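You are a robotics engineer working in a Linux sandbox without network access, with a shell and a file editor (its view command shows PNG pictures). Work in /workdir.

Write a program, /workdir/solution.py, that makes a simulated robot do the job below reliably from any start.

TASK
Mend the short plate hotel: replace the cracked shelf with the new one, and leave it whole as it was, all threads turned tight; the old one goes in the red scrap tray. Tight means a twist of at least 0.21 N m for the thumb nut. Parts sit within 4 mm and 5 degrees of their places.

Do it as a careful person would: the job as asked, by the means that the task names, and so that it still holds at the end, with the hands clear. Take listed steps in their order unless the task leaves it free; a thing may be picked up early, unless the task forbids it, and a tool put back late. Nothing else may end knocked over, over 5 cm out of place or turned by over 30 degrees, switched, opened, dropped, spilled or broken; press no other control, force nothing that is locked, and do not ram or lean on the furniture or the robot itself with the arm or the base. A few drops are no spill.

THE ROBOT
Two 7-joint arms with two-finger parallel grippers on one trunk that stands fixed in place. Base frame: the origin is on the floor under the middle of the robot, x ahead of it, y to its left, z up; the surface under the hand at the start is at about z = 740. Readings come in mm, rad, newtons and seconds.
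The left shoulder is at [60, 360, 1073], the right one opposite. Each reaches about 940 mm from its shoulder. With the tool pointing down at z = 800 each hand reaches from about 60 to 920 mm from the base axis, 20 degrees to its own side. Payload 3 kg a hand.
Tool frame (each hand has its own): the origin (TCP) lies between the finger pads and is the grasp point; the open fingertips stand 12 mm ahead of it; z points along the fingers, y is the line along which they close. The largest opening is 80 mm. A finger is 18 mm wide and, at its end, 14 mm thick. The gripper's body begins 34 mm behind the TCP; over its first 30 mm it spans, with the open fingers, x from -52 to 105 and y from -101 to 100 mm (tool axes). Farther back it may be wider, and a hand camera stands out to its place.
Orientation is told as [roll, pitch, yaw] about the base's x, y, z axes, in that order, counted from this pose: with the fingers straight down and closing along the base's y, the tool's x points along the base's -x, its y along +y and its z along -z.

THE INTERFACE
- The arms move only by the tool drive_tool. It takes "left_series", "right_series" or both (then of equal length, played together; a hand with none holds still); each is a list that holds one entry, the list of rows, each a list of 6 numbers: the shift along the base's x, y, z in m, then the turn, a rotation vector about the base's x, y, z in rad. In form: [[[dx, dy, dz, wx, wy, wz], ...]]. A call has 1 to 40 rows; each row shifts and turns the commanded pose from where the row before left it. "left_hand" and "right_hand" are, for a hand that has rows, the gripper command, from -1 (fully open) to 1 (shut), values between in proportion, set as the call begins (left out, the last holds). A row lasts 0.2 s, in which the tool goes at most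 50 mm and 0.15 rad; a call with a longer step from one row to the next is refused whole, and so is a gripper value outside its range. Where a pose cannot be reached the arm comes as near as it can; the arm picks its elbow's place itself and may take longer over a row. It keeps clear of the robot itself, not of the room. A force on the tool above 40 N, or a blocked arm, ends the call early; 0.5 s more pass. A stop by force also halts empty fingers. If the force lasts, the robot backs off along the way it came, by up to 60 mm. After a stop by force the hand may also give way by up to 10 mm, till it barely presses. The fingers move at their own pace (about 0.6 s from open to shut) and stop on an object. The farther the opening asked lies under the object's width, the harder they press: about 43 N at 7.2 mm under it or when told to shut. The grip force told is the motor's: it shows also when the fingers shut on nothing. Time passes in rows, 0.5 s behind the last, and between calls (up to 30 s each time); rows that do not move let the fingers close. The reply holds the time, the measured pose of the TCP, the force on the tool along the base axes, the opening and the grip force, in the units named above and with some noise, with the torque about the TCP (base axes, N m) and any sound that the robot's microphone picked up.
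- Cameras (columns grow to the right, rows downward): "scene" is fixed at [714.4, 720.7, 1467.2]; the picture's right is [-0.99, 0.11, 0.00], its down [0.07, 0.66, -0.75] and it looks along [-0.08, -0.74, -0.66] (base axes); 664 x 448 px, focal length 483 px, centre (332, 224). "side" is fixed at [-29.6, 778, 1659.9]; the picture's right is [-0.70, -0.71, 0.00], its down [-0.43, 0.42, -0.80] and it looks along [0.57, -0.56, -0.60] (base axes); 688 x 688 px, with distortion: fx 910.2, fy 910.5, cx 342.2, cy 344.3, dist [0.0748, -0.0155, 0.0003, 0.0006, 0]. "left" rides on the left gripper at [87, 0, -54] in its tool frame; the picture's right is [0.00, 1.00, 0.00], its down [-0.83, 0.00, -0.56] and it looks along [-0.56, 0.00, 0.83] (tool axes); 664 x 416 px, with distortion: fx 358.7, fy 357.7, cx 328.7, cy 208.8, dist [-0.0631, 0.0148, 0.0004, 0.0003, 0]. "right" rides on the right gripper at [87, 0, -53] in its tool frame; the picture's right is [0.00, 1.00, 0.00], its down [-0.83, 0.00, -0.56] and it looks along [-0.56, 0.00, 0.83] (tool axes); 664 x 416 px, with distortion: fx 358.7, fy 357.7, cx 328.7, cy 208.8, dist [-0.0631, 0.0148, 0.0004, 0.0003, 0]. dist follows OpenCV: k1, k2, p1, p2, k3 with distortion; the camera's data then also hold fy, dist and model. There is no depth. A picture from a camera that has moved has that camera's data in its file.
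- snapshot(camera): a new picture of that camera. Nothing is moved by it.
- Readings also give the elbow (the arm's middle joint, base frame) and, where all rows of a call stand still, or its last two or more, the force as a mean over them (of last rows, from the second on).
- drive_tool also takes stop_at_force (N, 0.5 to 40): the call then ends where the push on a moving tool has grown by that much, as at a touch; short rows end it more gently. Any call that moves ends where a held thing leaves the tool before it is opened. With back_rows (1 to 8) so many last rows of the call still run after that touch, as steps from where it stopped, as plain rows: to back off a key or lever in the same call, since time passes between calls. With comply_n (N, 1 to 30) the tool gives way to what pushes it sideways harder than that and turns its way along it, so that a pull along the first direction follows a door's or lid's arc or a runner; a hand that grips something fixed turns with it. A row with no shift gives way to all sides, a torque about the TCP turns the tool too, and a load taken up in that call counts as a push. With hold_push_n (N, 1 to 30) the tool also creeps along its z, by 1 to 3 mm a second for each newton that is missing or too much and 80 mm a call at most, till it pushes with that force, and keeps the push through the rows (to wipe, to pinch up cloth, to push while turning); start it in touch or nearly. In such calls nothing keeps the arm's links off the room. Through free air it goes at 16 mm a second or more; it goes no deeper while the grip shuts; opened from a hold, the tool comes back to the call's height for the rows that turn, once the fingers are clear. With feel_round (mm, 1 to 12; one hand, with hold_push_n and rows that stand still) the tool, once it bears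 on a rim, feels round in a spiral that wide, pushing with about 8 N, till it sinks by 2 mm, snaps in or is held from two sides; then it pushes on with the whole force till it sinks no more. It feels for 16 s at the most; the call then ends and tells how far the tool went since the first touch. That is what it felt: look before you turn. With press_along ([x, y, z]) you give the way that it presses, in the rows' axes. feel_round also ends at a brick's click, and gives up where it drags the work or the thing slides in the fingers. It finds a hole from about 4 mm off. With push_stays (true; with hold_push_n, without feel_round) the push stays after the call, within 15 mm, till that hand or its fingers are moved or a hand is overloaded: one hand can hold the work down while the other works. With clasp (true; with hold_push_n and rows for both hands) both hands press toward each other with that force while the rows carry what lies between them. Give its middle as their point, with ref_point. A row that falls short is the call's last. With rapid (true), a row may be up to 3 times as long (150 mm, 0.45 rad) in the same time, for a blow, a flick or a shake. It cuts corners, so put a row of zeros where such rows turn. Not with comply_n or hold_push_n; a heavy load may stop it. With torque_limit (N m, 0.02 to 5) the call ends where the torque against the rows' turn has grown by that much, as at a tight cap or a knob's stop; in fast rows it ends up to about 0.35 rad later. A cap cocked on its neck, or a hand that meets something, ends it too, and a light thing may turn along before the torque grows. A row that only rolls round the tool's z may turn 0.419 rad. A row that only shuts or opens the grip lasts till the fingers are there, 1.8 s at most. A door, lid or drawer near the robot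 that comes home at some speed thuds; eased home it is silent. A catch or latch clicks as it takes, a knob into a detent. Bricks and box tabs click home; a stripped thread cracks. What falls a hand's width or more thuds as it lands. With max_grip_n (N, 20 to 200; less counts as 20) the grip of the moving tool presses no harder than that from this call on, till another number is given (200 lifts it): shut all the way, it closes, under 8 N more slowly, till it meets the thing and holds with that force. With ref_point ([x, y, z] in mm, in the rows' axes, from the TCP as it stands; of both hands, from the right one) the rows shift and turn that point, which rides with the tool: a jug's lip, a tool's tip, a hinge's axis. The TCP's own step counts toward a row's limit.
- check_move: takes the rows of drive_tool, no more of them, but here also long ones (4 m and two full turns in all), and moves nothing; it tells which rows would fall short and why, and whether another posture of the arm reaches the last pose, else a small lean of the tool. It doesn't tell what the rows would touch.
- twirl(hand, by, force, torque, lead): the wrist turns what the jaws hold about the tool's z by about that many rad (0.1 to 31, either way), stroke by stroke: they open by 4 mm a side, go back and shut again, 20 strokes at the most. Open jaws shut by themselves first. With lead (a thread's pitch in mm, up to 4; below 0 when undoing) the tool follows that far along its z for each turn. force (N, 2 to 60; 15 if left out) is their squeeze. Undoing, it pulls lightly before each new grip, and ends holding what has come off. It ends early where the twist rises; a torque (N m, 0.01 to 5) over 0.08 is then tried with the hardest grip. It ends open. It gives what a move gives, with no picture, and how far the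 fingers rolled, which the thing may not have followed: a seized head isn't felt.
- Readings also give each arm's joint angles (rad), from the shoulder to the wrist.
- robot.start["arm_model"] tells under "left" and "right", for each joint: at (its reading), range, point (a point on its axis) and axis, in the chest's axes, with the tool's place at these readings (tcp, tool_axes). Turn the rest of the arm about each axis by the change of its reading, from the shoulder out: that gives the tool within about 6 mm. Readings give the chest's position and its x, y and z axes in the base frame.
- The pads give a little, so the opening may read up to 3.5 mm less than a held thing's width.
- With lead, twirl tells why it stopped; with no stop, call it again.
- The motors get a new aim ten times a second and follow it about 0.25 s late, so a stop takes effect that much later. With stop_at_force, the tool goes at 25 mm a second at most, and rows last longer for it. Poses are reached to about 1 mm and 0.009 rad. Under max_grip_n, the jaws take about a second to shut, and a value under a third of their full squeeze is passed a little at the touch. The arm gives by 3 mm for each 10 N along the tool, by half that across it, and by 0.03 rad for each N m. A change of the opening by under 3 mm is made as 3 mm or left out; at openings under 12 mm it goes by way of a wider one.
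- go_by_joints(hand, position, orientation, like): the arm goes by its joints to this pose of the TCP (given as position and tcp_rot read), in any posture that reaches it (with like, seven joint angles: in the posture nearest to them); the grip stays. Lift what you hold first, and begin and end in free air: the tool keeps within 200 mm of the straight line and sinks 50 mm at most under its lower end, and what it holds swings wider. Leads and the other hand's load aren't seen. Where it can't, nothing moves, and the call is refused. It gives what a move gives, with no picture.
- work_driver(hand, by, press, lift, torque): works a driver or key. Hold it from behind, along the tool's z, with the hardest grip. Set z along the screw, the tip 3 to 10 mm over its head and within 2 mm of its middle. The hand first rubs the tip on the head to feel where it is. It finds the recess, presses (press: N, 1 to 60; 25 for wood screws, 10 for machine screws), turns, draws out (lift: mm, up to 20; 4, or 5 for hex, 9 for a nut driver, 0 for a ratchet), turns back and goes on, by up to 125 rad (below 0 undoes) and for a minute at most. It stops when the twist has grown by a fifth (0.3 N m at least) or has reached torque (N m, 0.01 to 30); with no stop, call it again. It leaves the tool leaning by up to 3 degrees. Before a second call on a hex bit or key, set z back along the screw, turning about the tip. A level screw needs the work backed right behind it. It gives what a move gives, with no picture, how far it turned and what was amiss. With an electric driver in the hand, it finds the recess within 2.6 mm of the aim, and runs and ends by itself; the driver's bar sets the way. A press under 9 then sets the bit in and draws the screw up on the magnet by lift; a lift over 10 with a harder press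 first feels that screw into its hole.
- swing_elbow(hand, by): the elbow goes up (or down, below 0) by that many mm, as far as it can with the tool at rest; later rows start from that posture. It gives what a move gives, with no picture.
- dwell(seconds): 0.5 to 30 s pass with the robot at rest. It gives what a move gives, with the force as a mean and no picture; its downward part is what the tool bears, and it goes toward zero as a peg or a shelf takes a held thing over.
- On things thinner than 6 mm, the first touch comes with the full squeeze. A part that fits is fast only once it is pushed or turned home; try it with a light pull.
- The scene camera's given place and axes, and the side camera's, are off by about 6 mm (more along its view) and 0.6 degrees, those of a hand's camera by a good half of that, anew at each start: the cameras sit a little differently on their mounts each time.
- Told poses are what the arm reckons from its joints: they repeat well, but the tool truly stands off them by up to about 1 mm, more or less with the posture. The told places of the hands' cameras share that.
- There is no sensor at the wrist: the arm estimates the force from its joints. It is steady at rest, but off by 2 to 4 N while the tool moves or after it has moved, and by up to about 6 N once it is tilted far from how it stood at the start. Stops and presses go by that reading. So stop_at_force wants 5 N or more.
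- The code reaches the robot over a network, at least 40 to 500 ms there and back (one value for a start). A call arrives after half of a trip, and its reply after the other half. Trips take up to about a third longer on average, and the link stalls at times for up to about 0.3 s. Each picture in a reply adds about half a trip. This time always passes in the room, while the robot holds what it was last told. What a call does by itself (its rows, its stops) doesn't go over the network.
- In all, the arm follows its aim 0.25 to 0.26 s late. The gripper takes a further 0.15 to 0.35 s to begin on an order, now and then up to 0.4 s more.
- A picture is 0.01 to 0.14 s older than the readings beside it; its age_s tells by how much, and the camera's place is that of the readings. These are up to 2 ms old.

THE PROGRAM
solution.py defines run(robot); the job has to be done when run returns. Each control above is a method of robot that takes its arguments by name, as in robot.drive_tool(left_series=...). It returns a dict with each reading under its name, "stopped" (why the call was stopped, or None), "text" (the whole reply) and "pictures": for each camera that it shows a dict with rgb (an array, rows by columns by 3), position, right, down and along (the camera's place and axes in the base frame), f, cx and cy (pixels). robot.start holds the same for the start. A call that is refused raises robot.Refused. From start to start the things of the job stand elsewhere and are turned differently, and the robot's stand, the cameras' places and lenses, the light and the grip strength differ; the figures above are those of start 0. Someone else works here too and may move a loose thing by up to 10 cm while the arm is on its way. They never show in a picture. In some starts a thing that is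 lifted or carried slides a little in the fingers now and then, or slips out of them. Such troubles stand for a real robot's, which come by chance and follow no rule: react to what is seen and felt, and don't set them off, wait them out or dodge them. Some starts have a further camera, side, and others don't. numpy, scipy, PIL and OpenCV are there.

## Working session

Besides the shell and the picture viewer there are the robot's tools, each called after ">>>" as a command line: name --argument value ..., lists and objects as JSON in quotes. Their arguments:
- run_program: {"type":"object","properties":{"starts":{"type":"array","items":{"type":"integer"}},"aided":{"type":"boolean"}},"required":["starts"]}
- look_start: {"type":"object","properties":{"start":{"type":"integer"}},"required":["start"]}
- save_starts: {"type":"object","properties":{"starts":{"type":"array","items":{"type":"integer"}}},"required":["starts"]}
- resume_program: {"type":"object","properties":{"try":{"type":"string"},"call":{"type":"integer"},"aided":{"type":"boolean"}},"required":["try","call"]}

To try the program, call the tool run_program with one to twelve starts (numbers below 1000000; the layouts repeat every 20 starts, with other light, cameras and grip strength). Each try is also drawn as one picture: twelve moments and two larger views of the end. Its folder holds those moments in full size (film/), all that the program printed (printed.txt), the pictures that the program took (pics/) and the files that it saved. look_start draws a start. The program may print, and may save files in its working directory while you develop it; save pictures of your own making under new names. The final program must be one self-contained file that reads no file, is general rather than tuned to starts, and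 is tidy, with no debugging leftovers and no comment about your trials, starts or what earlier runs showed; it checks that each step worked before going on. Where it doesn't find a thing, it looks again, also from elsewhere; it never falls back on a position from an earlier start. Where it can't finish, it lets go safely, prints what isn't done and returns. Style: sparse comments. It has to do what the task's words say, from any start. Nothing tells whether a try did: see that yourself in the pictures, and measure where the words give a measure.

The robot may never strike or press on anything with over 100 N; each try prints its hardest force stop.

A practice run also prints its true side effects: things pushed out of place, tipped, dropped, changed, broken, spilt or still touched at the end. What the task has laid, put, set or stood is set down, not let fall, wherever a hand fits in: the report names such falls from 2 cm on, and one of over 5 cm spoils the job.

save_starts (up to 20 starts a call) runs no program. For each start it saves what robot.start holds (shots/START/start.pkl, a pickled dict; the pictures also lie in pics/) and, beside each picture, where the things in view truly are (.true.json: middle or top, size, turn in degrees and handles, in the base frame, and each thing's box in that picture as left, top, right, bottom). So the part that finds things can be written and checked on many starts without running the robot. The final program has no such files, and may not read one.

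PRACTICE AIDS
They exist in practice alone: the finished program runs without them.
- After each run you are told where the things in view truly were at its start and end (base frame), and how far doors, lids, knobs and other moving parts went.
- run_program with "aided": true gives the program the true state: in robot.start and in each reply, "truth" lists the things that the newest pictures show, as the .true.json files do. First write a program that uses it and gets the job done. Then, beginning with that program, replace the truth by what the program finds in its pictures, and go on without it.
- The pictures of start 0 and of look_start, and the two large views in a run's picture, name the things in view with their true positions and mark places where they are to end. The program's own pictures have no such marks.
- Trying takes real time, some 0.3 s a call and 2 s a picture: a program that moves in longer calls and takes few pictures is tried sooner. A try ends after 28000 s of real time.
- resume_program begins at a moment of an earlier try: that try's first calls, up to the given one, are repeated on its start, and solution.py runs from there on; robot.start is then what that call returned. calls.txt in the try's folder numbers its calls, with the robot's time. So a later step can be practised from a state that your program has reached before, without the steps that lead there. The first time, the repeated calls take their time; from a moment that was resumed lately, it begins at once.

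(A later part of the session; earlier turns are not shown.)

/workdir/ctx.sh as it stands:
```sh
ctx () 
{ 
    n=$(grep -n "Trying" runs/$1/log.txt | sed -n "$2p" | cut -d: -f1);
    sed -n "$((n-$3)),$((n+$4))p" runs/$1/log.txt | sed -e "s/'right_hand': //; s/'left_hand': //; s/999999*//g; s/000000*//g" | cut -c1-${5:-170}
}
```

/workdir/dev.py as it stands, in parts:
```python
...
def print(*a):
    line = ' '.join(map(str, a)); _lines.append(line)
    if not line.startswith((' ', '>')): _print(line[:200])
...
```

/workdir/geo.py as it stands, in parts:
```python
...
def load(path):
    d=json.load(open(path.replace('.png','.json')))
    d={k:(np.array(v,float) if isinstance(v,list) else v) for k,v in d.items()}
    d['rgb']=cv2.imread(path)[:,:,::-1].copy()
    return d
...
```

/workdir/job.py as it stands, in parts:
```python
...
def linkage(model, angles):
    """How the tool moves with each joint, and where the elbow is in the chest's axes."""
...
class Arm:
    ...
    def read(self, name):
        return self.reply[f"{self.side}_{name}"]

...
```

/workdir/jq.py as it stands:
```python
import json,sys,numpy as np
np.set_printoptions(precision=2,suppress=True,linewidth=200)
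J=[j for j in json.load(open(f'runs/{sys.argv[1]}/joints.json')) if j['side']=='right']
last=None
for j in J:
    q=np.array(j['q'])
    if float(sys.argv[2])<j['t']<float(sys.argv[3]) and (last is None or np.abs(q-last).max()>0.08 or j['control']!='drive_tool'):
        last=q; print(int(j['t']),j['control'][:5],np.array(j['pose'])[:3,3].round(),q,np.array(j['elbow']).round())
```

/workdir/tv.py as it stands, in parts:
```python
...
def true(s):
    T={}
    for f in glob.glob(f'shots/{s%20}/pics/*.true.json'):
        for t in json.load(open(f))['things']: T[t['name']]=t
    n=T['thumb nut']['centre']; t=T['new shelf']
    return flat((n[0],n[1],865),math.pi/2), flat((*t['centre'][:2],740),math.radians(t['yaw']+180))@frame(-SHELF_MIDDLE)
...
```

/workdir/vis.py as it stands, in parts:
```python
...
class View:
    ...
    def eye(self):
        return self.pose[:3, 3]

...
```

>>> run_program --starts '[0,1,2,3,4,5]' --aided true

```text
start 0: the program ran to its end; ended at 317 s after 78 calls; force stops 0; side effects: none; picture: runs/028_start0/film.png
truly, at the start (base frame, mm): shelf middle [675.0, -21.0, 777.0], turned -90.0 degrees; shelf middle [675.0, -21.0, 812.0], turned -90.0 degrees; new shelf middle [735.0, 245.0, 757.0], turned 100.0 degrees; shelf middle [675.0, -21.0, 882.0], turned -90.0 degrees; thumb nut middle [675.0, -105.0, 910.0], turned -90.0 degrees; cracked shelf middle [675.0, -21.0, 847.0], turned -90.0 degrees; scrap top [695.0, -310.0, 744.0], turned -90.0 degrees; blue well insert middle [640.0, 420.0, 753.0], turned -90.0 degrees; green well insert middle [715.0, 420.0, 753.0], turned -90.0 degrees
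truly, at the end (base frame, mm): shelf middle [675.0, -21.0, 777.0], turned -90.0 degrees; shelf middle [675.0, -21.0, 812.0], turned -90.0 degrees; new shelf middle [735.0, 245.0, 757.0], turned 100.0 degrees; shelf middle [675.0, -21.0, 881.0], turned -90.0 degrees; thumb nut middle [634.0, -129.0, 759.0], turned 89.0 degrees; cracked shelf middle [675.0, -21.0, 846.0], turned -90.0 degrees; scrap top [695.0, -310.0, 744.0], turned -90.0 degrees; blue well insert middle [640.0, 420.0, 753.0], turned -90.0 degrees; green well insert middle [640.0, 492.0, 753.0], turned -90.0 degrees; yellow well insert middle [640.0, 565.0, 753.0], turned -90.0 degrees; green well insert middle [715.0, 420.0, 753.0], turned -90.0 degrees; blue well insert middle [715.0, 492.0, 753.0], turned -90.0 degrees; yellow well insert middle [715.0, 565.0, 753.0], turned -90.0 degrees; deep lid middle [825.0, 495.0, 764.0], turned -88.0 degrees
DROP 0 [-24.6  39.3] 186
Trying to recover: dropped.
FOUND 0 [-23.3  39.7] 13
Trying to recover: no hand can get at the thumb nut.
FOUND 0 [-23.3  40.5] 12
Trying to recover: no hand can get at the thumb nut.
FOUND 0 [-23.6  40.9] 13
Trying to recover: no hand can get at the thumb nut.
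FOUND 0 [-23.5  40.9] 12
Trying to recover: no hand can get at the thumb nut.
FAILED

start 1: the program ran to its end; ended at 402 s after 143 calls; force stops 0; side effects: none; picture: runs/028_start1/film.png
truly, at the start (base frame, mm): shelf middle [775.0, -21.0, 777.0], turned -90.0 degrees; shelf middle [775.0, -21.0, 812.0], turned -90.0 degrees; new shelf middle [728.0, 273.0, 757.0], turned 5.0 degrees; shelf middle [775.0, -21.0, 882.0], turned -90.0 degrees; thumb nut middle [775.0, -105.0, 910.0], turned -90.0 degrees; cracked shelf middle [775.0, -21.0, 847.0], turned -90.0 degrees; scrap top [795.0, -310.0, 744.0], turned -90.0 degrees
truly, at the end (base frame, mm): shelf middle [775.0, -21.0, 777.0], turned -90.0 degrees; shelf middle [775.0, -21.0, 812.0], turned -90.0 degrees; new shelf middle [728.0, 273.0, 757.0], turned 5.0 degrees; shelf middle [775.0, -21.0, 882.0], turned -90.0 degrees; thumb nut middle [729.0, -132.0, 759.0], turned -75.0 degrees; cracked shelf middle [775.0, -21.0, 847.0], turned -90.0 degrees; scrap top [795.0, -310.0, 744.0], turned -90.0 degrees; blue well insert middle [740.0, 420.0, 753.0], turned -90.0 degrees; green well insert middle [740.0, 492.0, 753.0], turned -90.0 degrees; yellow well insert middle [740.0, 565.0, 753.0], turned -90.0 degrees; green well insert middle [815.0, 420.0, 753.0], turned -90.0 degrees; blue well insert middle [815.0, 492.0, 753.0], turned -90.0 degrees; yellow well insert middle [815.0, 565.0, 753.0], turned -90.0 degrees; deep lid middle [925.0, 495.0, 764.0], turned -88.0 degrees
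DROP 0 [-51.9  83.1] 186
Trying to recover: dropped.
FOUND 0 [-53.1  83.8] 0
natural the thumb nut is not where it was
Trying to recover: dropped.
FOUND 0 [-195.5  123.2] 0
DROP 2 [-27.4  43.8] 186
Trying to recover: dropped.
FOUND 0 [-28.   45.2] 14
Trying to recover: no hand can get at the thumb nut.
FOUND 0 [-27.6  46.4] 14
Trying to recover: no hand can get at the thumb nut.
FOUND 0 [-27.8  45.6] 12
Trying to recover: no hand can get at the thumb nut.
FOUND 0 [-28.   46.1] 14
Trying to recover: no hand can get at the thumb nut.
FAILED

start 2: the program ran to its end; ended at 927 s after 519 calls; force stops 0; side effects: none; picture: runs/028_start2/film.png
truly, at the start (base frame, mm): shelf middle [625.0, -21.0, 777.0], turned -90.0 degrees; shelf middle [625.0, -21.0, 812.0], turned -90.0 degrees; new shelf middle [613.0, 220.0, 757.0], turned 82.0 degrees; shelf middle [625.0, -21.0, 882.0], turned -90.0 degrees; thumb nut middle [625.0, -105.0, 910.0], turned -90.0 degrees; cracked shelf middle [625.0, -21.0, 847.0], turned -90.0 degrees; scrap top [645.0, -310.0, 744.0], turned -90.0 degrees; red scrap tray middle [645.0, -310.0, 755.0], turned -90.0 degrees
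truly, at the end (base frame, mm): shelf middle [625.0, -21.0, 777.0], turned -90.0 degrees; shelf middle [625.0, -21.0, 811.0], turned -90.0 degrees; new shelf middle [613.0, 220.0, 757.0], turned 82.0 degrees; shelf middle [625.0, -21.0, 881.0], turned -90.0 degrees; thumb nut middle [511.0, -399.0, 749.0], turned -124.0 degrees; cracked shelf middle [625.0, -21.0, 846.0], turned -90.0 degrees; scrap top [645.0, -310.0, 744.0], turned -90.0 degrees; red scrap tray middle [645.0, -310.0, 755.0], turned -90.0 degrees; blue well insert middle [590.0, 420.0, 753.0], turned -90.0 degrees; green well insert middle [665.0, 420.0, 753.0], turned -90.0 degrees; deep lid middle [775.0, 495.0, 764.0], turned -88.0 degrees
DROP 0 [-70. 112.] 164
Trying to recover: dropped.
FOUND 2 [-131.7  116.6] 0
Trying to recover: the thumb nut won't stand upright.
FOUND 1 [ -7.2 177.2] 0
DROP 1 [-55.7  89.1] 186
Trying to recover: dropped.
FOUND 0 [-56.1  89.1] 0
DROP 2 [-42.8  68.5] 186
Trying to recover: dropped.
FOUND 0 [-43.4  67.8] 0
DROP 3 [-70. 112.] 95
Trying to recover: dropped.
FOUND 0 [-70.1 113.3] 0
DROP 4 [-70. 112.] 165
Trying to recover: dropped.
FOUND 0 [-69.6 112.5] 0
DROP 5 [-70. 112.] 83
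Trying to recover: dropped.
FOUND 0 [-70.2 114.1] 0

start 3: the program ran to its end; ended at 373 s after 146 calls; force stops 0; side effects: none; picture: runs/028_start3/film.png
truly, at the start (base frame, mm): shelf middle [575.0, -121.0, 777.0], turned -90.0 degrees; shelf middle [575.0, -121.0, 812.0], turned -90.0 degrees; new shelf middle [530.0, 154.0, 757.0], turned 100.0 degrees; shelf middle [575.0, -121.0, 882.0], turned -90.0 degrees; thumb nut middle [575.0, -205.0, 910.0], turned -90.0 degrees; cracked shelf middle [575.0, -121.0, 847.0], turned -90.0 degrees; scrap top [595.0, -410.0, 744.0], turned -90.0 degrees; red scrap tray middle [595.0, -410.0, 755.0], turned -90.0 degrees
truly, at the end (base frame, mm): shelf middle [575.0, -121.0, 777.0], turned -90.0 degrees; shelf middle [575.0, -121.0, 811.0], turned -90.0 degrees; new shelf middle [530.0, 154.0, 757.0], turned 100.0 degrees; shelf middle [575.0, -121.0, 881.0], turned -90.0 degrees; thumb nut middle [462.0, -250.0, 749.0], turned 68.0 degrees; cracked shelf middle [575.0, -121.0, 846.0], turned -90.0 degrees; scrap top [595.0, -410.0, 744.0], turned -90.0 degrees; red scrap tray middle [595.0, -410.0, 755.0], turned -90.0 degrees; blue well insert middle [540.0, 320.0, 753.0], turned -90.0 degrees; green well insert middle [540.0, 392.0, 753.0], turned -90.0 degrees; yellow well insert middle [540.0, 465.0, 753.0], turned -90.0 degrees; green well insert middle [615.0, 320.0, 753.0], turned -90.0 degrees; blue well insert middle [615.0, 392.0, 753.0], turned -90.0 degrees; yellow well insert middle [615.0, 465.0, 753.0], turned -90.0 degrees; deep lid middle [725.0, 395.0, 764.0], turned -88.0 degrees
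DROP 0 [-70. 112.] 182
Trying to recover: dropped.
FOUND 2 [-90.2  74.5] 0
Trying to recover: the right arm was stopped.
Letting go: the thumb nut is stuck.
Letting go: the right arm was stopped.
Letting go: the right arm fell short.
Trying to recover: the right arm fell short.
Letting go: the right arm was stopped.
Letting go: the right arm was stopped.
Trying to recover: the right arm was stopped.
Letting go: the right arm was stopped.
Trying to recover: the right arm was stopped.
FAILED
Letting go: the right arm fell short.

start 4: the program ran to its end; ended at 1067 s after 560 calls; force stops 0; side effects: none; picture: runs/028_start4/film.png
truly, at the start (base frame, mm): shelf middle [575.0, -21.0, 777.0], turned -90.0 degrees; shelf middle [575.0, -21.0, 812.0], turned -90.0 degrees; new shelf middle [483.0, 268.0, 757.0], turned -144.0 degrees; shelf middle [575.0, -21.0, 882.0], turned -90.0 degrees; thumb nut middle [575.0, -105.0, 910.0], turned -90.0 degrees; cracked shelf middle [575.0, -21.0, 847.0], turned -90.0 degrees; scrap top [595.0, -310.0, 744.0], turned -90.0 degrees; red scrap tray middle [595.0, -310.0, 755.0], turned -90.0 degrees; blue well insert middle [540.0, 420.0, 753.0], turned -90.0 degrees; green well insert middle [615.0, 420.0, 753.0], turned -90.0 degrees
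truly, at the end (base frame, mm): shelf middle [575.0, -21.0, 777.0], turned -90.0 degrees; shelf middle [575.0, -21.0, 811.0], turned -90.0 degrees; new shelf middle [483.0, 268.0, 757.0], turned -144.0 degrees; shelf middle [575.0, -21.0, 881.0], turned -90.0 degrees; thumb nut middle [382.0, -128.0, 756.0], turned -146.0 degrees; cracked shelf middle [575.0, -21.0, 846.0], turned -90.0 degrees; scrap top [595.0, -310.0, 744.0], turned -90.0 degrees; blue well insert middle [540.0, 420.0, 753.0], turned -90.0 degrees; green well insert middle [540.0, 492.0, 753.0], turned -90.0 degrees; yellow well insert middle [540.0, 565.0, 753.0], turned -90.0 degrees; green well insert middle [615.0, 420.0, 753.0], turned -90.0 degrees; blue well insert middle [615.0, 492.0, 753.0], turned -90.0 degrees; yellow well insert middle [615.0, 565.0, 753.0], turned -90.0 degrees; red scrap tray middle [595.0, -310.0, 755.0], turned -90.0 degrees; deep lid middle [725.0, 495.0, 764.0], turned -88.0 degrees
DROP 0 [-69.6 111.4] 186
Trying to recover: dropped.
FOUND 0 [-70.2 114.7] 0
DROP 1 [-65.8 105.2] 186
Trying to recover: dropped.
FOUND 0 [-65.4 107.9] 0
Trying to recover: the thumb nut slipped out of the fingers.
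FOUND 0 [-147.6  121.3] 0
DROP 2 [-45.2  72.4] 186
Trying to recover: dropped.
FOUND 1 [-54.7  92.6] 0
Trying to recover: the thumb nut slipped out of the fingers.
FOUND 1 [-35.2 118.2] 0
Trying to recover: the thumb nut won't stand upright.
FOUND 1 [ -7.8 176.4] 0
Trying to recover: the thumb nut won't stand upright.
FOUND 1 [ -9.6 179.4] 0
Trying to recover: the thumb nut won't stand upright.
FAILED

start 5: the program ran to its end; ended at 454 s after 166 calls; force stops 0; side effects: none; picture: runs/028_start5/film.png
truly, at the start (base frame, mm): shelf middle [575.0, -21.0, 777.0], turned -90.0 degrees; shelf middle [575.0, -21.0, 812.0], turned -90.0 degrees; new shelf middle [597.0, 251.0, 757.0], turned 72.0 degrees; shelf middle [575.0, -21.0, 882.0], turned -90.0 degrees; thumb nut middle [575.0, -105.0, 910.0], turned -90.0 degrees; cracked shelf middle [575.0, -21.0, 847.0], turned -90.0 degrees; scrap top [595.0, -310.0, 744.0], turned -90.0 degrees; blue well insert middle [540.0, 420.0, 753.0], turned -90.0 degrees; green well insert middle [615.0, 420.0, 753.0], turned -90.0 degrees; leaflet middle [795.0, -163.0, 873.0], turned -93.0 degrees; green well insert middle [540.0, 492.0, 753.0], turned -90.0 degrees; blue well insert middle [615.0, 492.0, 753.0], turned -90.0 degrees; red scrap tray middle [595.0, -310.0, 755.0], turned -90.0 degrees
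truly, at the end (base frame, mm): shelf middle [575.0, -21.0, 777.0], turned -90.0 degrees; shelf middle [575.0, -21.0, 811.0], turned -90.0 degrees; new shelf middle [597.0, 251.0, 757.0], turned 72.0 degrees; shelf middle [575.0, -21.0, 881.0], turned -90.0 degrees; thumb nut middle [527.0, -133.0, 759.0], turned -14.0 degrees; cracked shelf middle [575.0, -21.0, 846.0], turned -90.0 degrees; scrap top [595.0, -310.0, 744.0], turned -90.0 degrees; green well insert middle [540.0, 492.0, 753.0], turned -90.0 degrees; blue well insert middle [540.0, 420.0, 753.0], turned -90.0 degrees; yellow well insert middle [540.0, 565.0, 753.0], turned -90.0 degrees; blue well insert middle [615.0, 492.0, 753.0], turned -90.0 degrees; green well insert middle [615.0, 420.0, 753.0], turned -90.0 degrees; yellow well insert middle [615.0, 565.0, 753.0], turned -90.0 degrees; red scrap tray middle [595.0, -310.0, 755.0], turned -90.0 degrees; deep lid middle [725.0, 495.0, 764.0], turned -88.0 degrees; leaflet middle [795.0, -163.0, 873.0], turned -93.0 degrees
DROP 0 [-57.9  92.7] 186
Trying to recover: dropped.
FOUND 0 [-59.2  92. ] 0
DROP 1 [-70. 112.] 161
Trying to recover: dropped.
FOUND 0 [-70.4 112.7] 0
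Trying to recover: the thumb nut is not where it was.
FOUND 0 [-112.2  174.5] 0
DROP 2 [-29.3  46.9] 186
Trying to recover: dropped.
FOUND 0 [-28.9  46.8] 13
Trying to recover: no hand can get at the thumb nut.
FOUND 0 [-29.2  48. ] 14
Trying to recover: no hand can get at the thumb nut.
FOUND 0 [-29.1  48.1] 14
Trying to recover: no hand can get at the thumb nut.
FOUND 0 [-29.2  48. ] 14
Trying to recover: no hand can get at the thumb nut.
FAILED
```

```bash
cd /workdir; . ./ctx.sh; ctx 028_start3 2 36 50 190 | grep -v " T "
```

```text
    r 272 drive [730.2 -95.4 975.8] y-0.00 F[-0.6, 1.0, 0.7] M0.00 w80.1 q0.3,0.1,0.42 e-279 _hand=-1.0 
  = find_near False lie 0 [ 464.  -275.8  922.2] h90.4 t1.3
    r 275 drive [ 556.  -435.1 1070.1] y0.01 F[0.2, 0.4, -0.3] M0.05 w80.1 q-0.1,-0.1,-0.15 e-369  
    l 277 drive [458.  280.1 974.4] y0.00 F[-1.0, 0.4, 1.5] M0.02 w80.1 q0.3,-0.1,0.22 e367 _hand=-1.0 
    l 279 drive [547.7 372.1 974.4] y0.00 F[0.4, -0.3, 0.3] M0.18 w80.1 q0.2,-0.2,-0.02 e364 _hand=-1.0 
  = find_near False lie 0 [ 464.  -275.8  922.2] h90.4 t1.3
  = candidates ['[857.3 -52.7 752. ] h0.0 t0.0', '[905.3 -95.5 752. ] h0.0 t0.0', '[535.2 318.9 752. ] h0.0 t0.0', '[602.2 317.6 752. ] h0.0 t0.0', '[608.3 391.6 752. ] h0.0 t0.0']
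    l 281 drive [ 439.5  353.6 1070.3] y0.00 F[-0.1, 1.1, 0.4] M0.12 w80.1 q0.2,-0.1,0.08 e385  
    r 284 drive [ 735.2 -109.1  974.3] y0.00 F[-0.6, -1.7, 0.2] M-0.11 w80.1 q0.3,0.1,0.40 e-285 _hand=-1.0 
    r 285 drive [718.  -68.8 975.3] y0.00 F[0.2, 0.9, -0.9] M-0.04 w80.1 q0.3,0.1,0.46 e-271 _hand=-1.0 
  = find_near False lie 0 [ 464.  -275.8  922.2] h90.4 t1.3
    r 287 drive [ 752.  -159.7  973.6] y0.00 F[-0.8, 0.2, 1.0] M0.12 w80.1 q0.2,0.1,0.32 e-301 _hand=-1.0 
    r 289 drive [ 735.8 -111.9  975. ] y-0.00 F[-1.2, -0.3, 0.2] M0.04 w80.1 q0.3,0.1,0.39 e-285 _hand=-1.0 
  = find_near False lie 0 [ 464.  -275.8  922.2] h90.4 t1.3
    r 292 drive [ 445.5 -252.9  974.4] y-0.00 F[0.1, -2.0, -0.7] M-0.23 w80.1 q0.1,0.1,0.16 e-341 _hand=-1.0 
    r 294 drive [ 407.4 -160.9  974.3] y-0.00 F[0.6, 0.0, 0.4] M-0.01 w80.1 q0.2,0.3,0.38 e-339 _hand=-1.0 
  = find_near True lie 2 [ 501.2 -295.7  740. ] h90.5 t0.0
FOUND 2 [-90.2  74.5] 0
> remove_nut
> park thumb nut
    r 296 drive [ 451.3 -277.  1069.1] y0.00 F[0.2, -0.3, 0.3] M-0.13 w80.1 q0.1,0.1,0.14 e-348 _hand=-1.0 
  = choose_spot thumb nut [-10. 180.] hotel [ 574.9 -204.8  865. ] h90.5 t0.0 mount [2.4 1.1 3.1]
  = best_grip right [ 0.  0. 17.] yaw 4.71 lean -0.4 open 53
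> take right thumb nut 
    r 300 drive [ 501.4 -294.8  975.1] y0.01 F[0.2, -0.3, 1.3] M0.21 w53.0 q0.0,0.1,0.24 e-348 _hand=-0.32 
    r 302 drive [ 501.2 -296.   801.8] y0.01 F[-0.4, 0.2, 1.4] M-0.11 w53.0 q-0.5,0.5,1.93 e-426 _hand=-0.32 
    r 303 drive [ 501.  -295.7  801.8] y0.01 F[-0.6, -0.5, 1.5] M0.03 w53.0 q-0.6,0.5,1.92 e-428  
    r 306 drive [ 501.3 -295.5  757.4] y0.01 F[-0.8, 0.7, 2.8] M-0.01 w53.0 q-0.7,0.6,1.93 e-475 force=10 
    r 308 drive [ 501.3 -295.7  757.4] y0.01 F[-1.9, 0.8, 2.6] M0.03 w30.2 q-0.7,0.6,1.92 e-474 _hand=1.0 
    r 309 drive [ 501.3 -295.7  757.4] y0.01 F[-1.8, 0.9, 2.7] M0.03 w30.2 q-0.7,0.6,1.92 e-474 _hand=1.0 
  = match thumb nut [ 499.8 -295.2  736. ] h90.5 t2.4 share 0.52 moved [ 0.5  1.4 -4. ]
> carry right 
  = route -90,74,20,91 -10,180,20,35 -10,180,20,35
    r 311 drive [ 500.9 -295.4  777.1] y0.01 F[-1.6, 0.5, 1.3] M-0.07 w30.2 q-0.8,0.7,1.84 e-476 force=20 
    r 314 drive [ 455.1 -259.4  775.5] y-0.37 F[0.8, -1.1, 2.1] M0.02 w30.2 q-1.1,1.1,2.08 e-546  ['the right forearm leant on something, up to 119 N', 'hardest press of base, trunk or arm s
Trying to recover: the right arm was stopped.
> let_go
    r 315 drive [ 455.1 -259.4  775.4] y-0.37 F[0.5, -0.9, 2.3] M0.07 w30.2 q-1.1,1.1,2.08 e-546 force=20 ['the right forearm leant on something, up to 43 N', 'hardest press of base, trunk o
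    r 316 drive [ 455.  -259.4  775.4] y-0.37 F[0.6, -0.8, 2.2] M0.08 w30.2 q-1.1,1.1,2.08 e-546 _hand=1.0 ['the right forearm leant on something, up to 30 N', 'hardest press of base, trunk 
    r 317 drive [ 455.  -259.4  775.4] y-0.37 F[0.6, -1.0, 2.2] M0.08 w30.2 q-1.1,1.1,2.08 e-546 _hand=1.0 ['the right forearm leant on something, up to 29 N', 'hardest press of base, trunk 
> carry right 
  = route -54,120,55,69 -10,180,55,35 -10,180,55,35
    r 318 drive [ 454.3 -258.5  776.3] y-0.37 F[0.3, -0.4, 1.8] M0.01 w30.2 q-1.1,1.1,2.08 e-546 force=20 ['the right forearm leant on something, up to 35 N', 'hardest press of base, trunk o
Letting go: the thumb nut is stuck.
    r 319 go_by [ 454.3 -256.5  777.3] y-0.37 F[0.0, -0.2, 1.8] M0.04 w30.2 q-1.1,1.1,2.08 e-547 ition=[454.3, -258.5, 776.3] ation=[-0.016, -0.405, -0.366] like=[-0.8843530764003297, 0.5939
Letting go: the right arm was stopped.
    r 320 go_by [ 454.7 -256.   777.7] y-0.37 F[0.2, -0.2, 1.3] M0.06 w30.2 q-1.1,1.1,2.08 e-546 ition=[454.3, -256.5, 777.3] ation=[-0.018, -0.406, -0.361] like=[-0.8892168118004318, 0.5970
    r 321 go_by [ 454.4 -255.8  777.8] y-0.37 F[-0.1, -0.2, 1.1] M0.03 w30.2 q-1.1,1.1,2.08 e-546 ition=[454.7, -256.0, 777.7] ation=[-0.019, -0.408, -0.361] like=[-0.8873458804286051, 0.596
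    r 322 go_by [ 454.2 -255.4  778. ] y-0.37 F[-0.1, -0.1, 1.1] M-0.01 w30.2 q-1.1,1.1,2.08 e-546 ition=[454.4, -255.8, 777.8] ation=[-0.017, -0.408, -0.361] like=[-0.8875925770614382, 0.59
    r 323 go_by [ 453.8 -255.1  778.1] y-0.37 F[-0.1, -0.1, 1.1] M-0.01 w30.2 q-1.1,1.1,2.08 e-546 ition=[454.2, -255.4, 778.0] ation=[-0.017, -0.407, -0.361] like=[-0.8875925770614382, 0.59
    r 324 go_by [ 454.3 -253.6  779.2] y-0.37 F[0.4, -0.8, 1.8] M-0.05 w30.2 q-1.1,1.2,2.07 e-548 ition=[453.8, -255.1, 778.1] ation=[-0.017, -0.407, -0.361] like=[-0.8881315419905567, 0.595
    r 325 go_by [ 454.1 -252.8  780. ] y-0.37 F[0.2, -0.2, 2.0] M0.08 w30.2 q-1.1,1.2,2.07 e-547 ition=[454.3, -253.6, 779.2] ation=[-0.021, -0.412, -0.358] like=[-0.8960862809669216, 0.6015
    r 326 go_by [ 453.8 -252.4  780.3] y-0.37 F[0.1, -0.2, 2.3] M0.03 w30.2 q-1.1,1.2,2.07 e-547 ition=[454.1, -252.8, 780.0] ation=[-0.023, -0.413, -0.356] like=[-0.8951730550762855, 0.6006
    r 327 go_by [ 453.7 -252.   780.6] y-0.36 F[0.0, -0.2, 2.1] M0.05 w30.2 q-1.1,1.2,2.07 e-547 ition=[453.8, -252.4, 780.3] ation=[-0.023, -0.413, -0.356] like=[-0.8957292617116641, 0.5981
    r 328 go_by [ 453.6 -251.7  780.6] y-0.36 F[-0.1, -0.1, 2.0] M0.05 w30.2 q-1.1,1.2,2.07 e-547 ition=[453.7, -252.0, 780.6] ation=[-0.021, -0.412, -0.356] like=[-0.8957443745172857, 0.598
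    r 329 go_by [ 453.5 -251.6  780.7] y-0.37 F[-0.1, -0.1, 2.0] M0.06 w30.2 q-1.1,1.2,2.07 e-547 ition=[453.6, -251.7, 780.6] ation=[-0.021, -0.412, -0.356] like=[-0.8963137545090532, 0.597
    r 330 go_by [ 453.5 -251.6  780.7] y-0.37 F[-0.1, -0.1, 2.0] M0.06 w30.2 q-1.1,1.2,2.07 e-547 ition=[453.5, -251.6, 780.7] ation=[-0.021, -0.412, -0.358] like=[-0.8962982562232416, 0.597
    r 330 go_by [ 453.5 -251.6  780.7] y-0.37 F[0.0, -0.1, 2.0] M0.05 w30.2 q-1.1,1.2,2.07 e-547 ition=[453.5, -251.6, 780.7] ation=[-0.021, -0.412, -0.358] like=[-0.8962982562232416, 0.5976
Letting go: the right arm fell short.
> find thumb nut
    r 331 go_by [ 453.5 -251.6  780.7] y-0.37 F[-0.1, -0.1, 2.0] M0.06 w30.2 q-1.1,1.2,2.07 e-547 ition=[453.5, -251.6, 780.7] ation=[-0.021, -0.412, -0.358] like=[-0.8962982562232416, 0.597
    r 332 go_by [ 453.5 -251.6  780.7] y-0.37 F[-0.1, -0.1, 1.9] M0.06 w30.2 q-1.1,1.2,2.07 e-547 ition=[453.5, -251.6, 780.7] ation=[-0.021, -0.412, -0.358] like=[-0.8962982562232416, 0.597
    r 333 go_by [ 453.5 -251.6  780.7] y-0.37 F[0.0, -0.1, 2.0] M0.07 w30.2 q-1.1,1.2,2.07 e-547 ition=[453.5, -251.6, 780.7] ation=[-0.021, -0.412, -0.358] like=[-0.8962982562232416, 0.5976
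    r 334 go_by [ 453.5 -251.6  780.7] y-0.37 F[-0.1, -0.1, 1.9] M0.07 w30.2 q-1.1,1.2,2.07 e-547 ition=[453.5, -251.6, 780.7] ation=[-0.021, -0.412, -0.358] like=[-0.8962982562232416, 0.597
    r 335 go_by [ 453.5 -251.6  780.7] y-0.37 F[-0.1, -0.1, 1.9] M0.07 w30.2 q-1.1,1.2,2.07 e-547 ition=[453.5, -251.6, 780.7] ation=[-0.021, -0.412, -0.358] like=[-0.8962982562232416, 0.597
    r 336 go_by [ 453.5 -251.6  780.7] y-0.37 F[0.0, -0.1, 2.0] M0.07 w30.2 q-1.1,1.2,2.07 e-547 ition=[453.5, -251.6, 780.7] ation=[-0.021, -0.412, -0.358] like=[-0.8962982562232416, 0.5976
    r 337 go_by [ 453.5 -251.6  780.7] y-0.37 F[-0.1, 0.0, 2.1] M0.06 w30.2 q-1.1,1.2,2.07 e-547 ition=[453.5, -251.6, 780.7] ation=[-0.021, -0.412, -0.358] like=[-0.8962982562232416, 0.5976
    r 338 go_by [ 453.5 -251.6  780.7] y-0.37 F[-0.1, -0.1, 2.0] M0.06 w30.2 q-1.1,1.2,2.07 e-547 ition=[453.5, -251.6, 780.7] ation=[-0.021, -0.412, -0.358] like=[-0.8962982562232416, 0.597
    r 339 go_by [ 453.5 -251.6  780.7] y-0.37 F[-0.1, -0.1, 2.1] M0.06 w30.2 q-1.1,1.2,2.07 e-547 ition=[453.5, -251.6, 780.7] ation=[-0.021, -0.412, -0.358] like=[-0.8962982562232416, 0.597
    r 340 go_by [ 453.5 -251.6  780.7] y-0.37 F[-0.1, -0.1, 1.9] M0.06 w30.2 q-1.1,1.2,2.07 e-547 ition=[453.5, -251.6, 780.7] ation=[-0.021, -0.412, -0.358] like=[-0.8962982562232416, 0.597
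    r 341 go_by [ 453.5 -251.6  780.7] y-0.37 F[-0.1, -0.1, 2.1] M0.05 w30.2 q-1.1,1.2,2.07 e-547 ition=[453.5, -251.6, 780.7] ation=[-0.021, -0.412, -0.358] like=[-0.8962982562232416, 0.597
    r 342 go_by [ 453.5 -251.6  780.7] y-0.37 F[-0.1, -0.1, 2.0] M0.06 w30.2 q-1.1,1.2,2.07 e-547 ition=[453.5, -251.6, 780.7] ation=[-0.021, -0.412, -0.358] like=[-0.8962982562232416, 0.597
Trying to recover: the right arm fell short.
> let_go
    r 343 drive [ 453.6 -252.   788.6] y-0.36 F[-0.1, -0.4, 1.4] M0.04 w30.2 q-1.1,1.2,2.06 e-545 force=20 ['the right forearm leant on something, up to 17 N', 'hardest press of base, trunk 
    r 344 drive [ 453.6 -251.9  788.5] y-0.37 F[-0.1, -0.4, 1.3] M0.05 w30.2 q-1.1,1.2,2.06 e-545 _hand=1.0 ['hardest press of base, trunk or arm so far: 81 N']
    r 345 drive [ 453.6 -251.9  788.5] y-0.37 F[0.1, -0.5, 1.3] M0.05 w30.2 q-1.1,1.2,2.06 e-545 _hand=1.0 ['hardest press of base, trunk or arm so far: 81 N']
> carry right 
  = route -46,122,55,69 -10,180,55,35 -10,180,55,35
    r 347 drive [ 453.1 -251.4  808.6] y-0.37 F[-1.2, -0.2, 1.1] M0.09 w30.2 q-1.2,1.3,2.02 e-545 force=20 ['the right forearm leant on something, up to 16 N', 'hardest press of base, trunk 
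    r 348 go_by [ 453.3 -251.2  808.7] y-0.37 F[-1.1, 1.0, 1.5] M0.00 w30.2 q-1.1,1.2,2.07 e-504 ition=[453.1, -251.4, 808.6] ation=[-0.021, -0.412, -0.358] like=[-1.0088268240226184, 0.5239
    r 349 drive [ 453.7 -252.5  812.6] y-0.37 F[-0.2, 1.6, 1.3] M-0.08 w30.2 q-1.1,1.2,2.05 e-508  ['hardest press of base, trunk or arm so far: 81 N']
    r 350 drive [ 446.8 -246.6  811. ] y-0.43 F[-0.4, 0.6, 0.3] M0.06 w30.2 q-1.2,1.3,2.08 e-548  ['the right forearm leant on something, up to 98 N', 'hardest press of base, trunk or arm so
Letting go: the right arm was stopped.
    r 351 drive [ 447.  -247.4  811. ] y-0.43 F[-0.2, -0.2, 0.2] M0.06 w30.2 q-1.2,1.3,2.08 e-548 force=6 ['the right forearm leant on something, up to 43 N', 'hardest press of base, trunk o
    r 352 drive [ 447.  -247.2  811.2] y-0.43 F[-0.2, -0.2, 0.4] M0.07 w53.3 q-1.2,1.3,2.08 e-547 _hand=-0.32 ['the right forearm leant on something, up to 20 N', 'hardest press of base, tru
```

```bash
cd /workdir; grep -E "best_grip|find_near|T thumb|Trying|FOUND|DROP|tip_nut" runs/028_start4/log.txt | sed -n '18,200p' | cut -c1-120 | head -70
```

```text
      T thumb nut [468.0, -170.0, 749.0] -71.0 0
  = find_near True lie 0 [ 466.5 -170.2  740. ] h90.2 t0.0
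FOUND 0 [-65.4 107.9] 0
  = best_grip right [ 0.  0. 17.] yaw 1.18 lean 0 open 53
  = best_grip right [ 0.  0. 17.] yaw 1.18 lean 0 open 53
      T thumb nut [468.0, -171.0, 750.0] -71.0 0
Trying to recover: the thumb nut slipped out of the fingers.
      T thumb nut [455.0, -253.0, 749.0] -72.0 0
  = find_near True lie 0 [ 453.4 -252.5  740. ] h90.2 t0.0
FOUND 0 [-147.6  121.3] 0
  = best_grip right [ 0.  0. 17.] yaw 0.79 lean 0 open 53
  = best_grip right [ 0.  0. 17.] yaw 0.79 lean 0 open 53
      T thumb nut [455.0, -252.0, 750.0] -72.0 0
DROP 2 [-45.2  72.4] 186
Trying to recover: dropped.
      T thumb nut [485.0, -159.0, 756.0] 118.0 90
  = find_near True lie 1 [ 481.8 -159.5  740. ] h-148.0 t0.0
FOUND 1 [-54.7  92.6] 0
  = best_grip left [ 0.  0. 18.] yaw 3.14 lean -0.4 open 41
      T thumb nut [484.0, -158.0, 756.0] 120.0 90
Trying to recover: the thumb nut slipped out of the fingers.
      T thumb nut [460.0, -140.0, 756.0] 101.0 90
  = find_near True lie 1 [ 456.1 -140.1  740. ] h-165.2 t0.0
FOUND 1 [-35.2 118.2] 0
  = best_grip left [ 0.  0. 18.] yaw 3.14 lean 0 open 53
> tip_nut left
      T thumb nut [393.0, -118.0, 756.0] 34.0 90
  = find_near True lie 1 [ 389.8 -116.4  740. ] h126.1 t0.0
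  = best_grip left [ 0.  0. 18.] yaw 3.14 lean 0 open 53
      T thumb nut [392.0, -119.0, 756.0] 34.0 90
> tip_nut left
      T thumb nut [400.0, -116.0, 755.0] 35.0 90
  = find_near True lie 1 [ 395.9 -114.3  740. ] h120.3 t0.0
  = best_grip left [ 0.  0. 18.] yaw 3.14 lean 0 open 53
      T thumb nut [398.0, -116.0, 756.0] 32.0 90
> tip_nut left
      T thumb nut [409.0, -109.0, 755.0] -144.0 90
  = find_near True lie 1 [ 404.7 -106.8  740. ] h126.1 t0.0
  = best_grip left [ 0.  0. 18.] yaw 3.14 lean 0 open 53
> tip_nut left
  = find_near True lie 1 [ 395.8 -114.2  740. ] h126.1 t0.0
  = best_grip left [ 0.  0. 18.] yaw 3.14 lean 0 open 53
> tip_nut left
  = find_near True lie 1 [ 398. -113.  740.] h120.3 t0.0
Trying to recover: the thumb nut won't stand upright.
  = find_near True lie 1 [ 397.9 -112.9  740. ] h120.3 t0.0
FOUND 1 [ -7.8 176.4] 0
  = best_grip left [ 0.  0. 18.] yaw 3.14 lean 0 open 53
> tip_nut left
      T thumb nut [381.0, -130.0, 756.0] -146.0 90
  = find_near True lie 1 [ 378.2 -128.1  740. ] h126.1 t0.0
  = best_grip left [ 0.  0. 18.] yaw 3.14 lean 0 open 53
> tip_nut left
  = find_near True lie 1 [ 395.7 -114.2  740. ] h120.3 t0.0
  = best_grip left [ 0.  0. 18.] yaw 3.14 lean 0 open 53
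> tip_nut left
  = find_near True lie 1 [ 405.3 -107.6  740. ] h126.1 t0.0
  = best_grip left [ 0.  0. 18.] yaw 3.14 lean 0 open 53
      T thumb nut [408.0, -111.0, 755.0] -143.0 90
> tip_nut left
      T thumb nut [396.0, -118.0, 756.0] -145.0 90
  = find_near True lie 1 [ 393.1 -116.3  740. ] h131.8 t0.0
  = best_grip left [ 0.  0. 18.] yaw 3.14 lean 0 open 53
      T thumb nut [397.0, -119.0, 756.0] -138.0 90
> tip_nut left
  = find_near True lie 1 [ 394.8 -114.7  740. ] h126.1 t0.0
Trying to recover: the thumb nut won't stand upright.
  = find_near True lie 1 [ 394.9 -114.6  740. ] h126.1 t0.0
FOUND 1 [ -9.6 179.4] 0
  = best_grip left [ 0.  0. 18.] yaw 3.14 lean 0 open 53
```

```bash
cd /workdir; python3 - <<'E'
import json,glob
for s in range(20):
    seen={}
    for f in glob.glob(f'shots/{s}/pics/*.true.json')+glob.glob(f'shots/{s}/*.true.json'):
        d=json.load(open(f))
        for t in (d if isinstance(d,list) else d.get('things',d.get('truth',[]))):
            seen.setdefault(t['name'],t)
    n=seen['thumb nut']['centre']; l=seen.get('leaflet')
    print(s,n[:2], l and (round(l['centre'][1]-n[1]), round(n[0]-l['centre'][0]), l['centre'][2], l.get('size'), l['yaw'], l['tilt']), [k for k in seen if 'shelf' not in k and 'well' not in k and k not in('thumb nut','leaflet','scrap','red scrap tray','deep lid')])
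E
python3 jq.py 028_start3 296 316 2>&1 | cut -c1-200 | head -12
```

```text
0 [675.0, -105.0] None []
1 [775.0, -105.0] None []
2 [625.0, -105.0] None []
3 [575.0, -205.0] None []
4 [575.0, -105.0] None []
5 [575.0, -105.0] (-58, -220, 873.0, [420.0, 193.0, 265.0], -93.0, 0) []
6 [575.0, -105.0] (67, -319, 873.0, [420.0, 193.0, 265.0], -94.0, 0) []
7 [575.0, -155.0] None []
8 [575.0, -205.0] None []
9 [575.0, -105.0] (-27, -240, 873.0, [420.0, 193.0, 265.0], -96.0, 0) []
10 [675.0, -105.0] None []
11 [575.0, -105.0] None []
12 [625.0, -155.0] None []
13 [675.0, -105.0] None []
14 [675.0, -105.0] None []
15 [675.0, -105.0] None []
16 [575.0, -105.0] None []
17 [575.0, -105.0] None []
18 [625.0, -105.0] (-13, -224, 873.0, [420.0, 193.0, 265.0], -90.0, 0) []
19 [625.0, -155.0] None []
299 drive [ 501. -295.  975.] [ 0.01 -0.27  0.15  2.79 -0.1   0.22  0.24] [  56. -348. 1399.]
301 drive [ 501. -296.  802.] [-0.55  0.41  0.5   2.46 -2.09  0.15  1.93] [ 243. -426. 1335.]
305 drive [ 501. -296.  757.] [-0.71  0.61  0.65  2.42 -2.2   0.32  1.93] [ 270. -475. 1295.]
311 drive [ 501. -295.  777.] [-0.78  0.56  0.71  2.46 -2.1   0.3   1.84] [ 255. -476. 1308.]
313 drive [ 455. -259.  776.] [-1.07  0.81  1.13  2.62 -2.    0.86  2.08] [ 247. -546. 1266.]
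```

```bash
cd /workdir; grep -E "best_grip|find_near|T thumb|Trying|FOUND|DROP|tip_nut" runs/028_start2/log.txt | cut -c1-120 | head -50; cat jq.py; cat geo.py | head -30
```

```text
      T thumb nut [625.0, -105.0, 910.0] -90.0 0
      T thumb nut [513.0, -400.0, 773.0] 89.0 1
      T thumb nut [513.0, -400.0, 750.0] 90.0 1
      T thumb nut [512.0, -400.0, 749.0] 90.0 0
DROP 0 [-70. 112.] 164
Trying to recover: dropped.
      T thumb nut [509.0, -236.0, 749.0] -83.0 180
  = find_near False lie 0 [ 513.4 -174.7  904. ] h89.8 t1.4
  = find_near True lie 2 [ 508.3 -236.4  740. ] h90.0 t0.0
FOUND 2 [-131.7  116.6] 0
  = best_grip right [ 0.  0. 17.] yaw 3.93 lean -0.4 open 53
      T thumb nut [509.0, -236.0, 750.0] -83.0 180
> tip_nut right
      T thumb nut [445.0, -114.0, 756.0] -142.0 90
  = find_near True lie 1 [ 444.6 -113.2  740. ] h120.3 t0.0
  = best_grip left [ 0.  0. 18.] yaw 3.14 lean 0 open 53
      T thumb nut [446.0, -114.0, 756.0] -151.0 90
> tip_nut left
      T thumb nut [447.0, -114.0, 756.0] -146.0 90
  = find_near True lie 1 [ 446.5 -113.6  740. ] h114.6 t0.0
  = best_grip left [ 0.  0. 18.] yaw 3.14 lean 0 open 53
> tip_nut left
      T thumb nut [447.0, -116.0, 756.0] -137.0 90
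  = find_near True lie 1 [ 446.3 -114.8  740. ] h126.1 t0.0
  = best_grip left [ 0.  0. 18.] yaw 3.14 lean 0 open 53
> tip_nut left
      T thumb nut [439.0, -122.0, 756.0] -144.0 90
  = find_near True lie 1 [ 438.  -121.2  740. ] h120.3 t0.0
  = best_grip left [ 0.  0. 18.] yaw 3.14 lean 0 open 53
      T thumb nut [439.0, -121.0, 756.0] -149.0 90
> tip_nut left
      T thumb nut [449.0, -113.0, 755.0] -145.0 90
  = find_near True lie 1 [ 447.9 -111.8  740. ] h120.3 t0.0
Trying to recover: the thumb nut won't stand upright.
  = find_near True lie 1 [ 447.7 -111.9  740. ] h120.3 t0.0
FOUND 1 [ -7.2 177.2] 0
  = best_grip left [ 0.  0. 18.] yaw 3.14 lean 0 open 53
> tip_nut left
  = find_near True lie 1 [ 447.1 -113.6  740. ] h114.6 t0.0
  = best_grip left [ 0.  0. 18.] yaw 3.14 lean 0 open 53
> tip_nut left
  = find_near True lie 1 [ 439.8 -119.9  740. ] h126.1 t0.0
  = best_grip left [ 0.  0. 18.] yaw 3.14 lean 0 open 53
      T thumb nut [441.0, -121.0, 756.0] -143.0 89
> tip_nut left
      T thumb nut [446.0, -116.0, 756.0] -143.0 90
  = find_near True lie 1 [ 445.5 -115.2  740. ] h120.3 t0.0
  = best_grip left [ 0.  0. 18.] yaw 3.14 lean 0 open 53
> tip_nut left
      T thumb nut [461.0, -137.0, 749.0] 171.0 0
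import json,sys,numpy as np
np.set_printoptions(precision=2,suppress=True,linewidth=200)
J=[j for j in json.load(open(f'runs/{sys.argv[1]}/joints.json')) if j['side']=='right']
last=None
for j in J:
    q=np.array(j['q'])
    if float(sys.argv[2])<j['t']<float(sys.argv[3]) and (last is None or np.abs(q-last).max()>0.08 or j['control']!='drive_tool'):
        last=q; print(int(j['t']),j['control'][:5],np.array(j['pose'])[:3,3].round(),q,np.array(j['elbow']).round())
import json,cv2,numpy as np,pickle
def load(path):
    d=json.load(open(path.replace('.png','.json')))
    d={k:(np.array(v,float) if isinstance(v,list) else v) for k,v in d.items()}
    d['rgb']=cv2.imread(path)[:,:,::-1].copy()
    return d
def K(c): return np.array([[c['f'],0,c['cx']],[0,c.get('fy',c['f']),c['cy']],[0,0,1.]])
def axes(c): return np.array([c['right'],c['down'],c['along']],float)
def ray(c,uv):
    uv=np.array(uv,float).reshape(-1,1,2)
    n=cv2.undistortPoints(uv,K(c),np.array(c.get('dist',np.zeros(5)),float)).reshape(-1,2)
    d=np.c_[n,np.ones(len(n))]@axes(c)
    return d/np.linalg.norm(d,axis=1,keepdims=True)
def onz(c,uv,z):
    d=ray(c,uv); p=c['position']
    return p+d*((z-p[2])/d[:,2])[:,None]
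def proj(c,P):
    q=(np.array(P,float).reshape(-1,3)-c['position'])@axes(c).T
    x=q[:,0]/q[:,2]; y=q[:,1]/q[:,2]
    k1,k2,p1,p2,k3=c.get('dist',np.zeros(5)); r2=x*x+y*y; g=1+k1*r2+k2*r2*r2+k3*r2**3
    xd=x*g+2*p1*x*y+p2*(r2+2*x*x); yd=y*g+p1*(r2+2*y*y)+2*p2*x*y
    return np.c_[c['f']*xd+c['cx'],c.get('fy',c['f'])*yd+c['cy']]
def ortho(c,z,x0,x1,y0,y1,s):
    # rows: x decreasing, cols: y decreasing
    xs=np.arange(x1,x0,-1/s); ys=np.arange(y1,y0,-1/s)
    X,Y=np.meshgrid(xs,ys,indexing='ij')
    P=np.c_[X.ravel(),Y.ravel(),np.full(X.size,z)]
    uv=proj(c,P).reshape(*X.shape,2).astype(np.float32)
    uv[(((P-c['position'])@c['along'])<=0).reshape(X.shape)]=-1
    return cv2.remap(c['rgb'],uv[...,0],uv[...,1],cv2.INTER_LINEAR)[:,:,::-1].copy()
```

```bash
cd /workdir; cat > t11.py <<'E'
import pickle, sys, math, json, glob, numpy as np
exec(open('vis.py').read() + open('job.py').read())
np.set_printoptions(precision=2,suppress=True,linewidth=200)
M = pickle.load(open('shots/4/start.pkl','rb'))['arm_model']
def sim(model, angles, rows, n=2):
    low, high = np.transpose(model['range'])
    for row in rows:
        for _ in range(n):
            slope = linkage(model, angles)[0]
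            for _ in range(2):
                step = slope.T @ np.linalg.solve(slope @ slope.T + 1e-5*np.eye(6), row)/n
                blocked = (angles+step < low) | (angles+step > high)
                if not blocked.any(): break
                slope = slope * ~blocked
            angles = np.clip(angles+step, low, high)
    return angles
for d in sorted(glob.glob('runs/02[78]_start*')):
    J=json.load(open(d+'/joints.json'))
    for side in ('right','left'):
        R=[j for j in J if j['side']==side]
        for a,b in zip(R,R[1:]):
            if b['control']!='drive_tool' or 'stop_at_force' in b['a']: continue
            rows=b['a'][side+'_series'][0]
            q=sim(M[side], np.array(a['q']), rows)
            if np.abs(q-b['q']).max()>0.25: print(d[5:],side,int(b['t']),np.array(b['pose'])[:3,3].round(),'from',np.array(a['q']),'got',np.array(b['q']),'sim',q)
E
python3 t11.py | head -40
```

```text
027_start24 right 232 [ 463. -266.  777.] from [ 0.2   0.37  0.18  2.55 -0.24  0.24  0.59] got [ 0.03  0.32  0.14  2.64 -0.26  0.19  0.41] sim [-0.29  0.31  0.14  2.67 -0.25  0.17  0.08]
028_start2 right 271 [ 508. -237.  802.] from [-0.31 -0.2   0.65  2.58 -0.43  0.59  1.47] got [ 0.74  0.35 -0.47  2.5  -1.    0.24  2.06] sim [ 1.09  0.29 -0.84  2.54 -0.98  0.18  2.05]
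028_start3 right 301 [ 501. -296.  802.] from [ 0.01 -0.27  0.15  2.79 -0.1   0.22  0.24] got [-0.55  0.41  0.5   2.46 -2.09  0.15  1.93] sim [-0.8   0.37  0.55  2.54 -2.42  0.18  2.07]
028_start3 right 313 [ 455. -259.  776.] from [-0.78  0.56  0.71  2.46 -2.1   0.3   1.84] got [-1.07  0.81  1.13  2.62 -2.    0.86  2.08] sim [-1.62  1.72  1.39  2.79 -2.17  1.84  2.07]
028_start3 right 350 [ 447. -247.  811.] from [-1.11  0.61  1.22  2.66 -1.84  0.71  2.05] got [-1.17  0.78  1.3   2.68 -1.86  0.91  2.08] sim [-1.61  1.73  1.46  2.79 -2.11  1.88  2.05]
028_start4 left 445 [ 453. -147.  786.] from [ 0.84  0.8   0.13  1.67 -0.74  0.78  2.05] got [ 0.8   0.68  0.13  1.91 -0.98  0.48  1.8 ] sim [ 0.66  0.63  0.14  2.12 -1.44 -0.    1.21]
```

```bash
cd /workdir; ls runs/028_start0/film runs/028_start0/pics | head -50; python3 - <<'E'
import cv2
a=cv2.imread('start0/pics/000_side.png'); b=cv2.imread('start0/pics/000_scene.png')
print(a.shape,b.shape)
E
```

```text
runs/028_start0/film:
00_0s.png
01_6s.png
02_22s.png
03_28s.png
04_105s.png
05_169s.png
06_230s.png
07_243s.png
08_269s.png
09_284s.png
10_316s.png
11_317s.png

runs/028_start0/pics:
000_left.json
000_left.png
000_right.json
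000_right.png
000_scene.json
000_scene.png
000_side.json
000_side.png
001_right.json
001_right.png
004_right.json
004_right.png
007_right.json
007_right.png
009_right.json
009_right.png
012_right.json
012_right.png
016_right.json
016_right.png
018_right.json
018_right.png
041_right.json
041_right.png
044_right.json
044_right.png
049_right.json
049_right.png
050_right.json
050_right.png
055_right.json
055_right.png
063_right.json
063_right.png
065_right.json
(688, 688, 3) (448, 664, 3)
```

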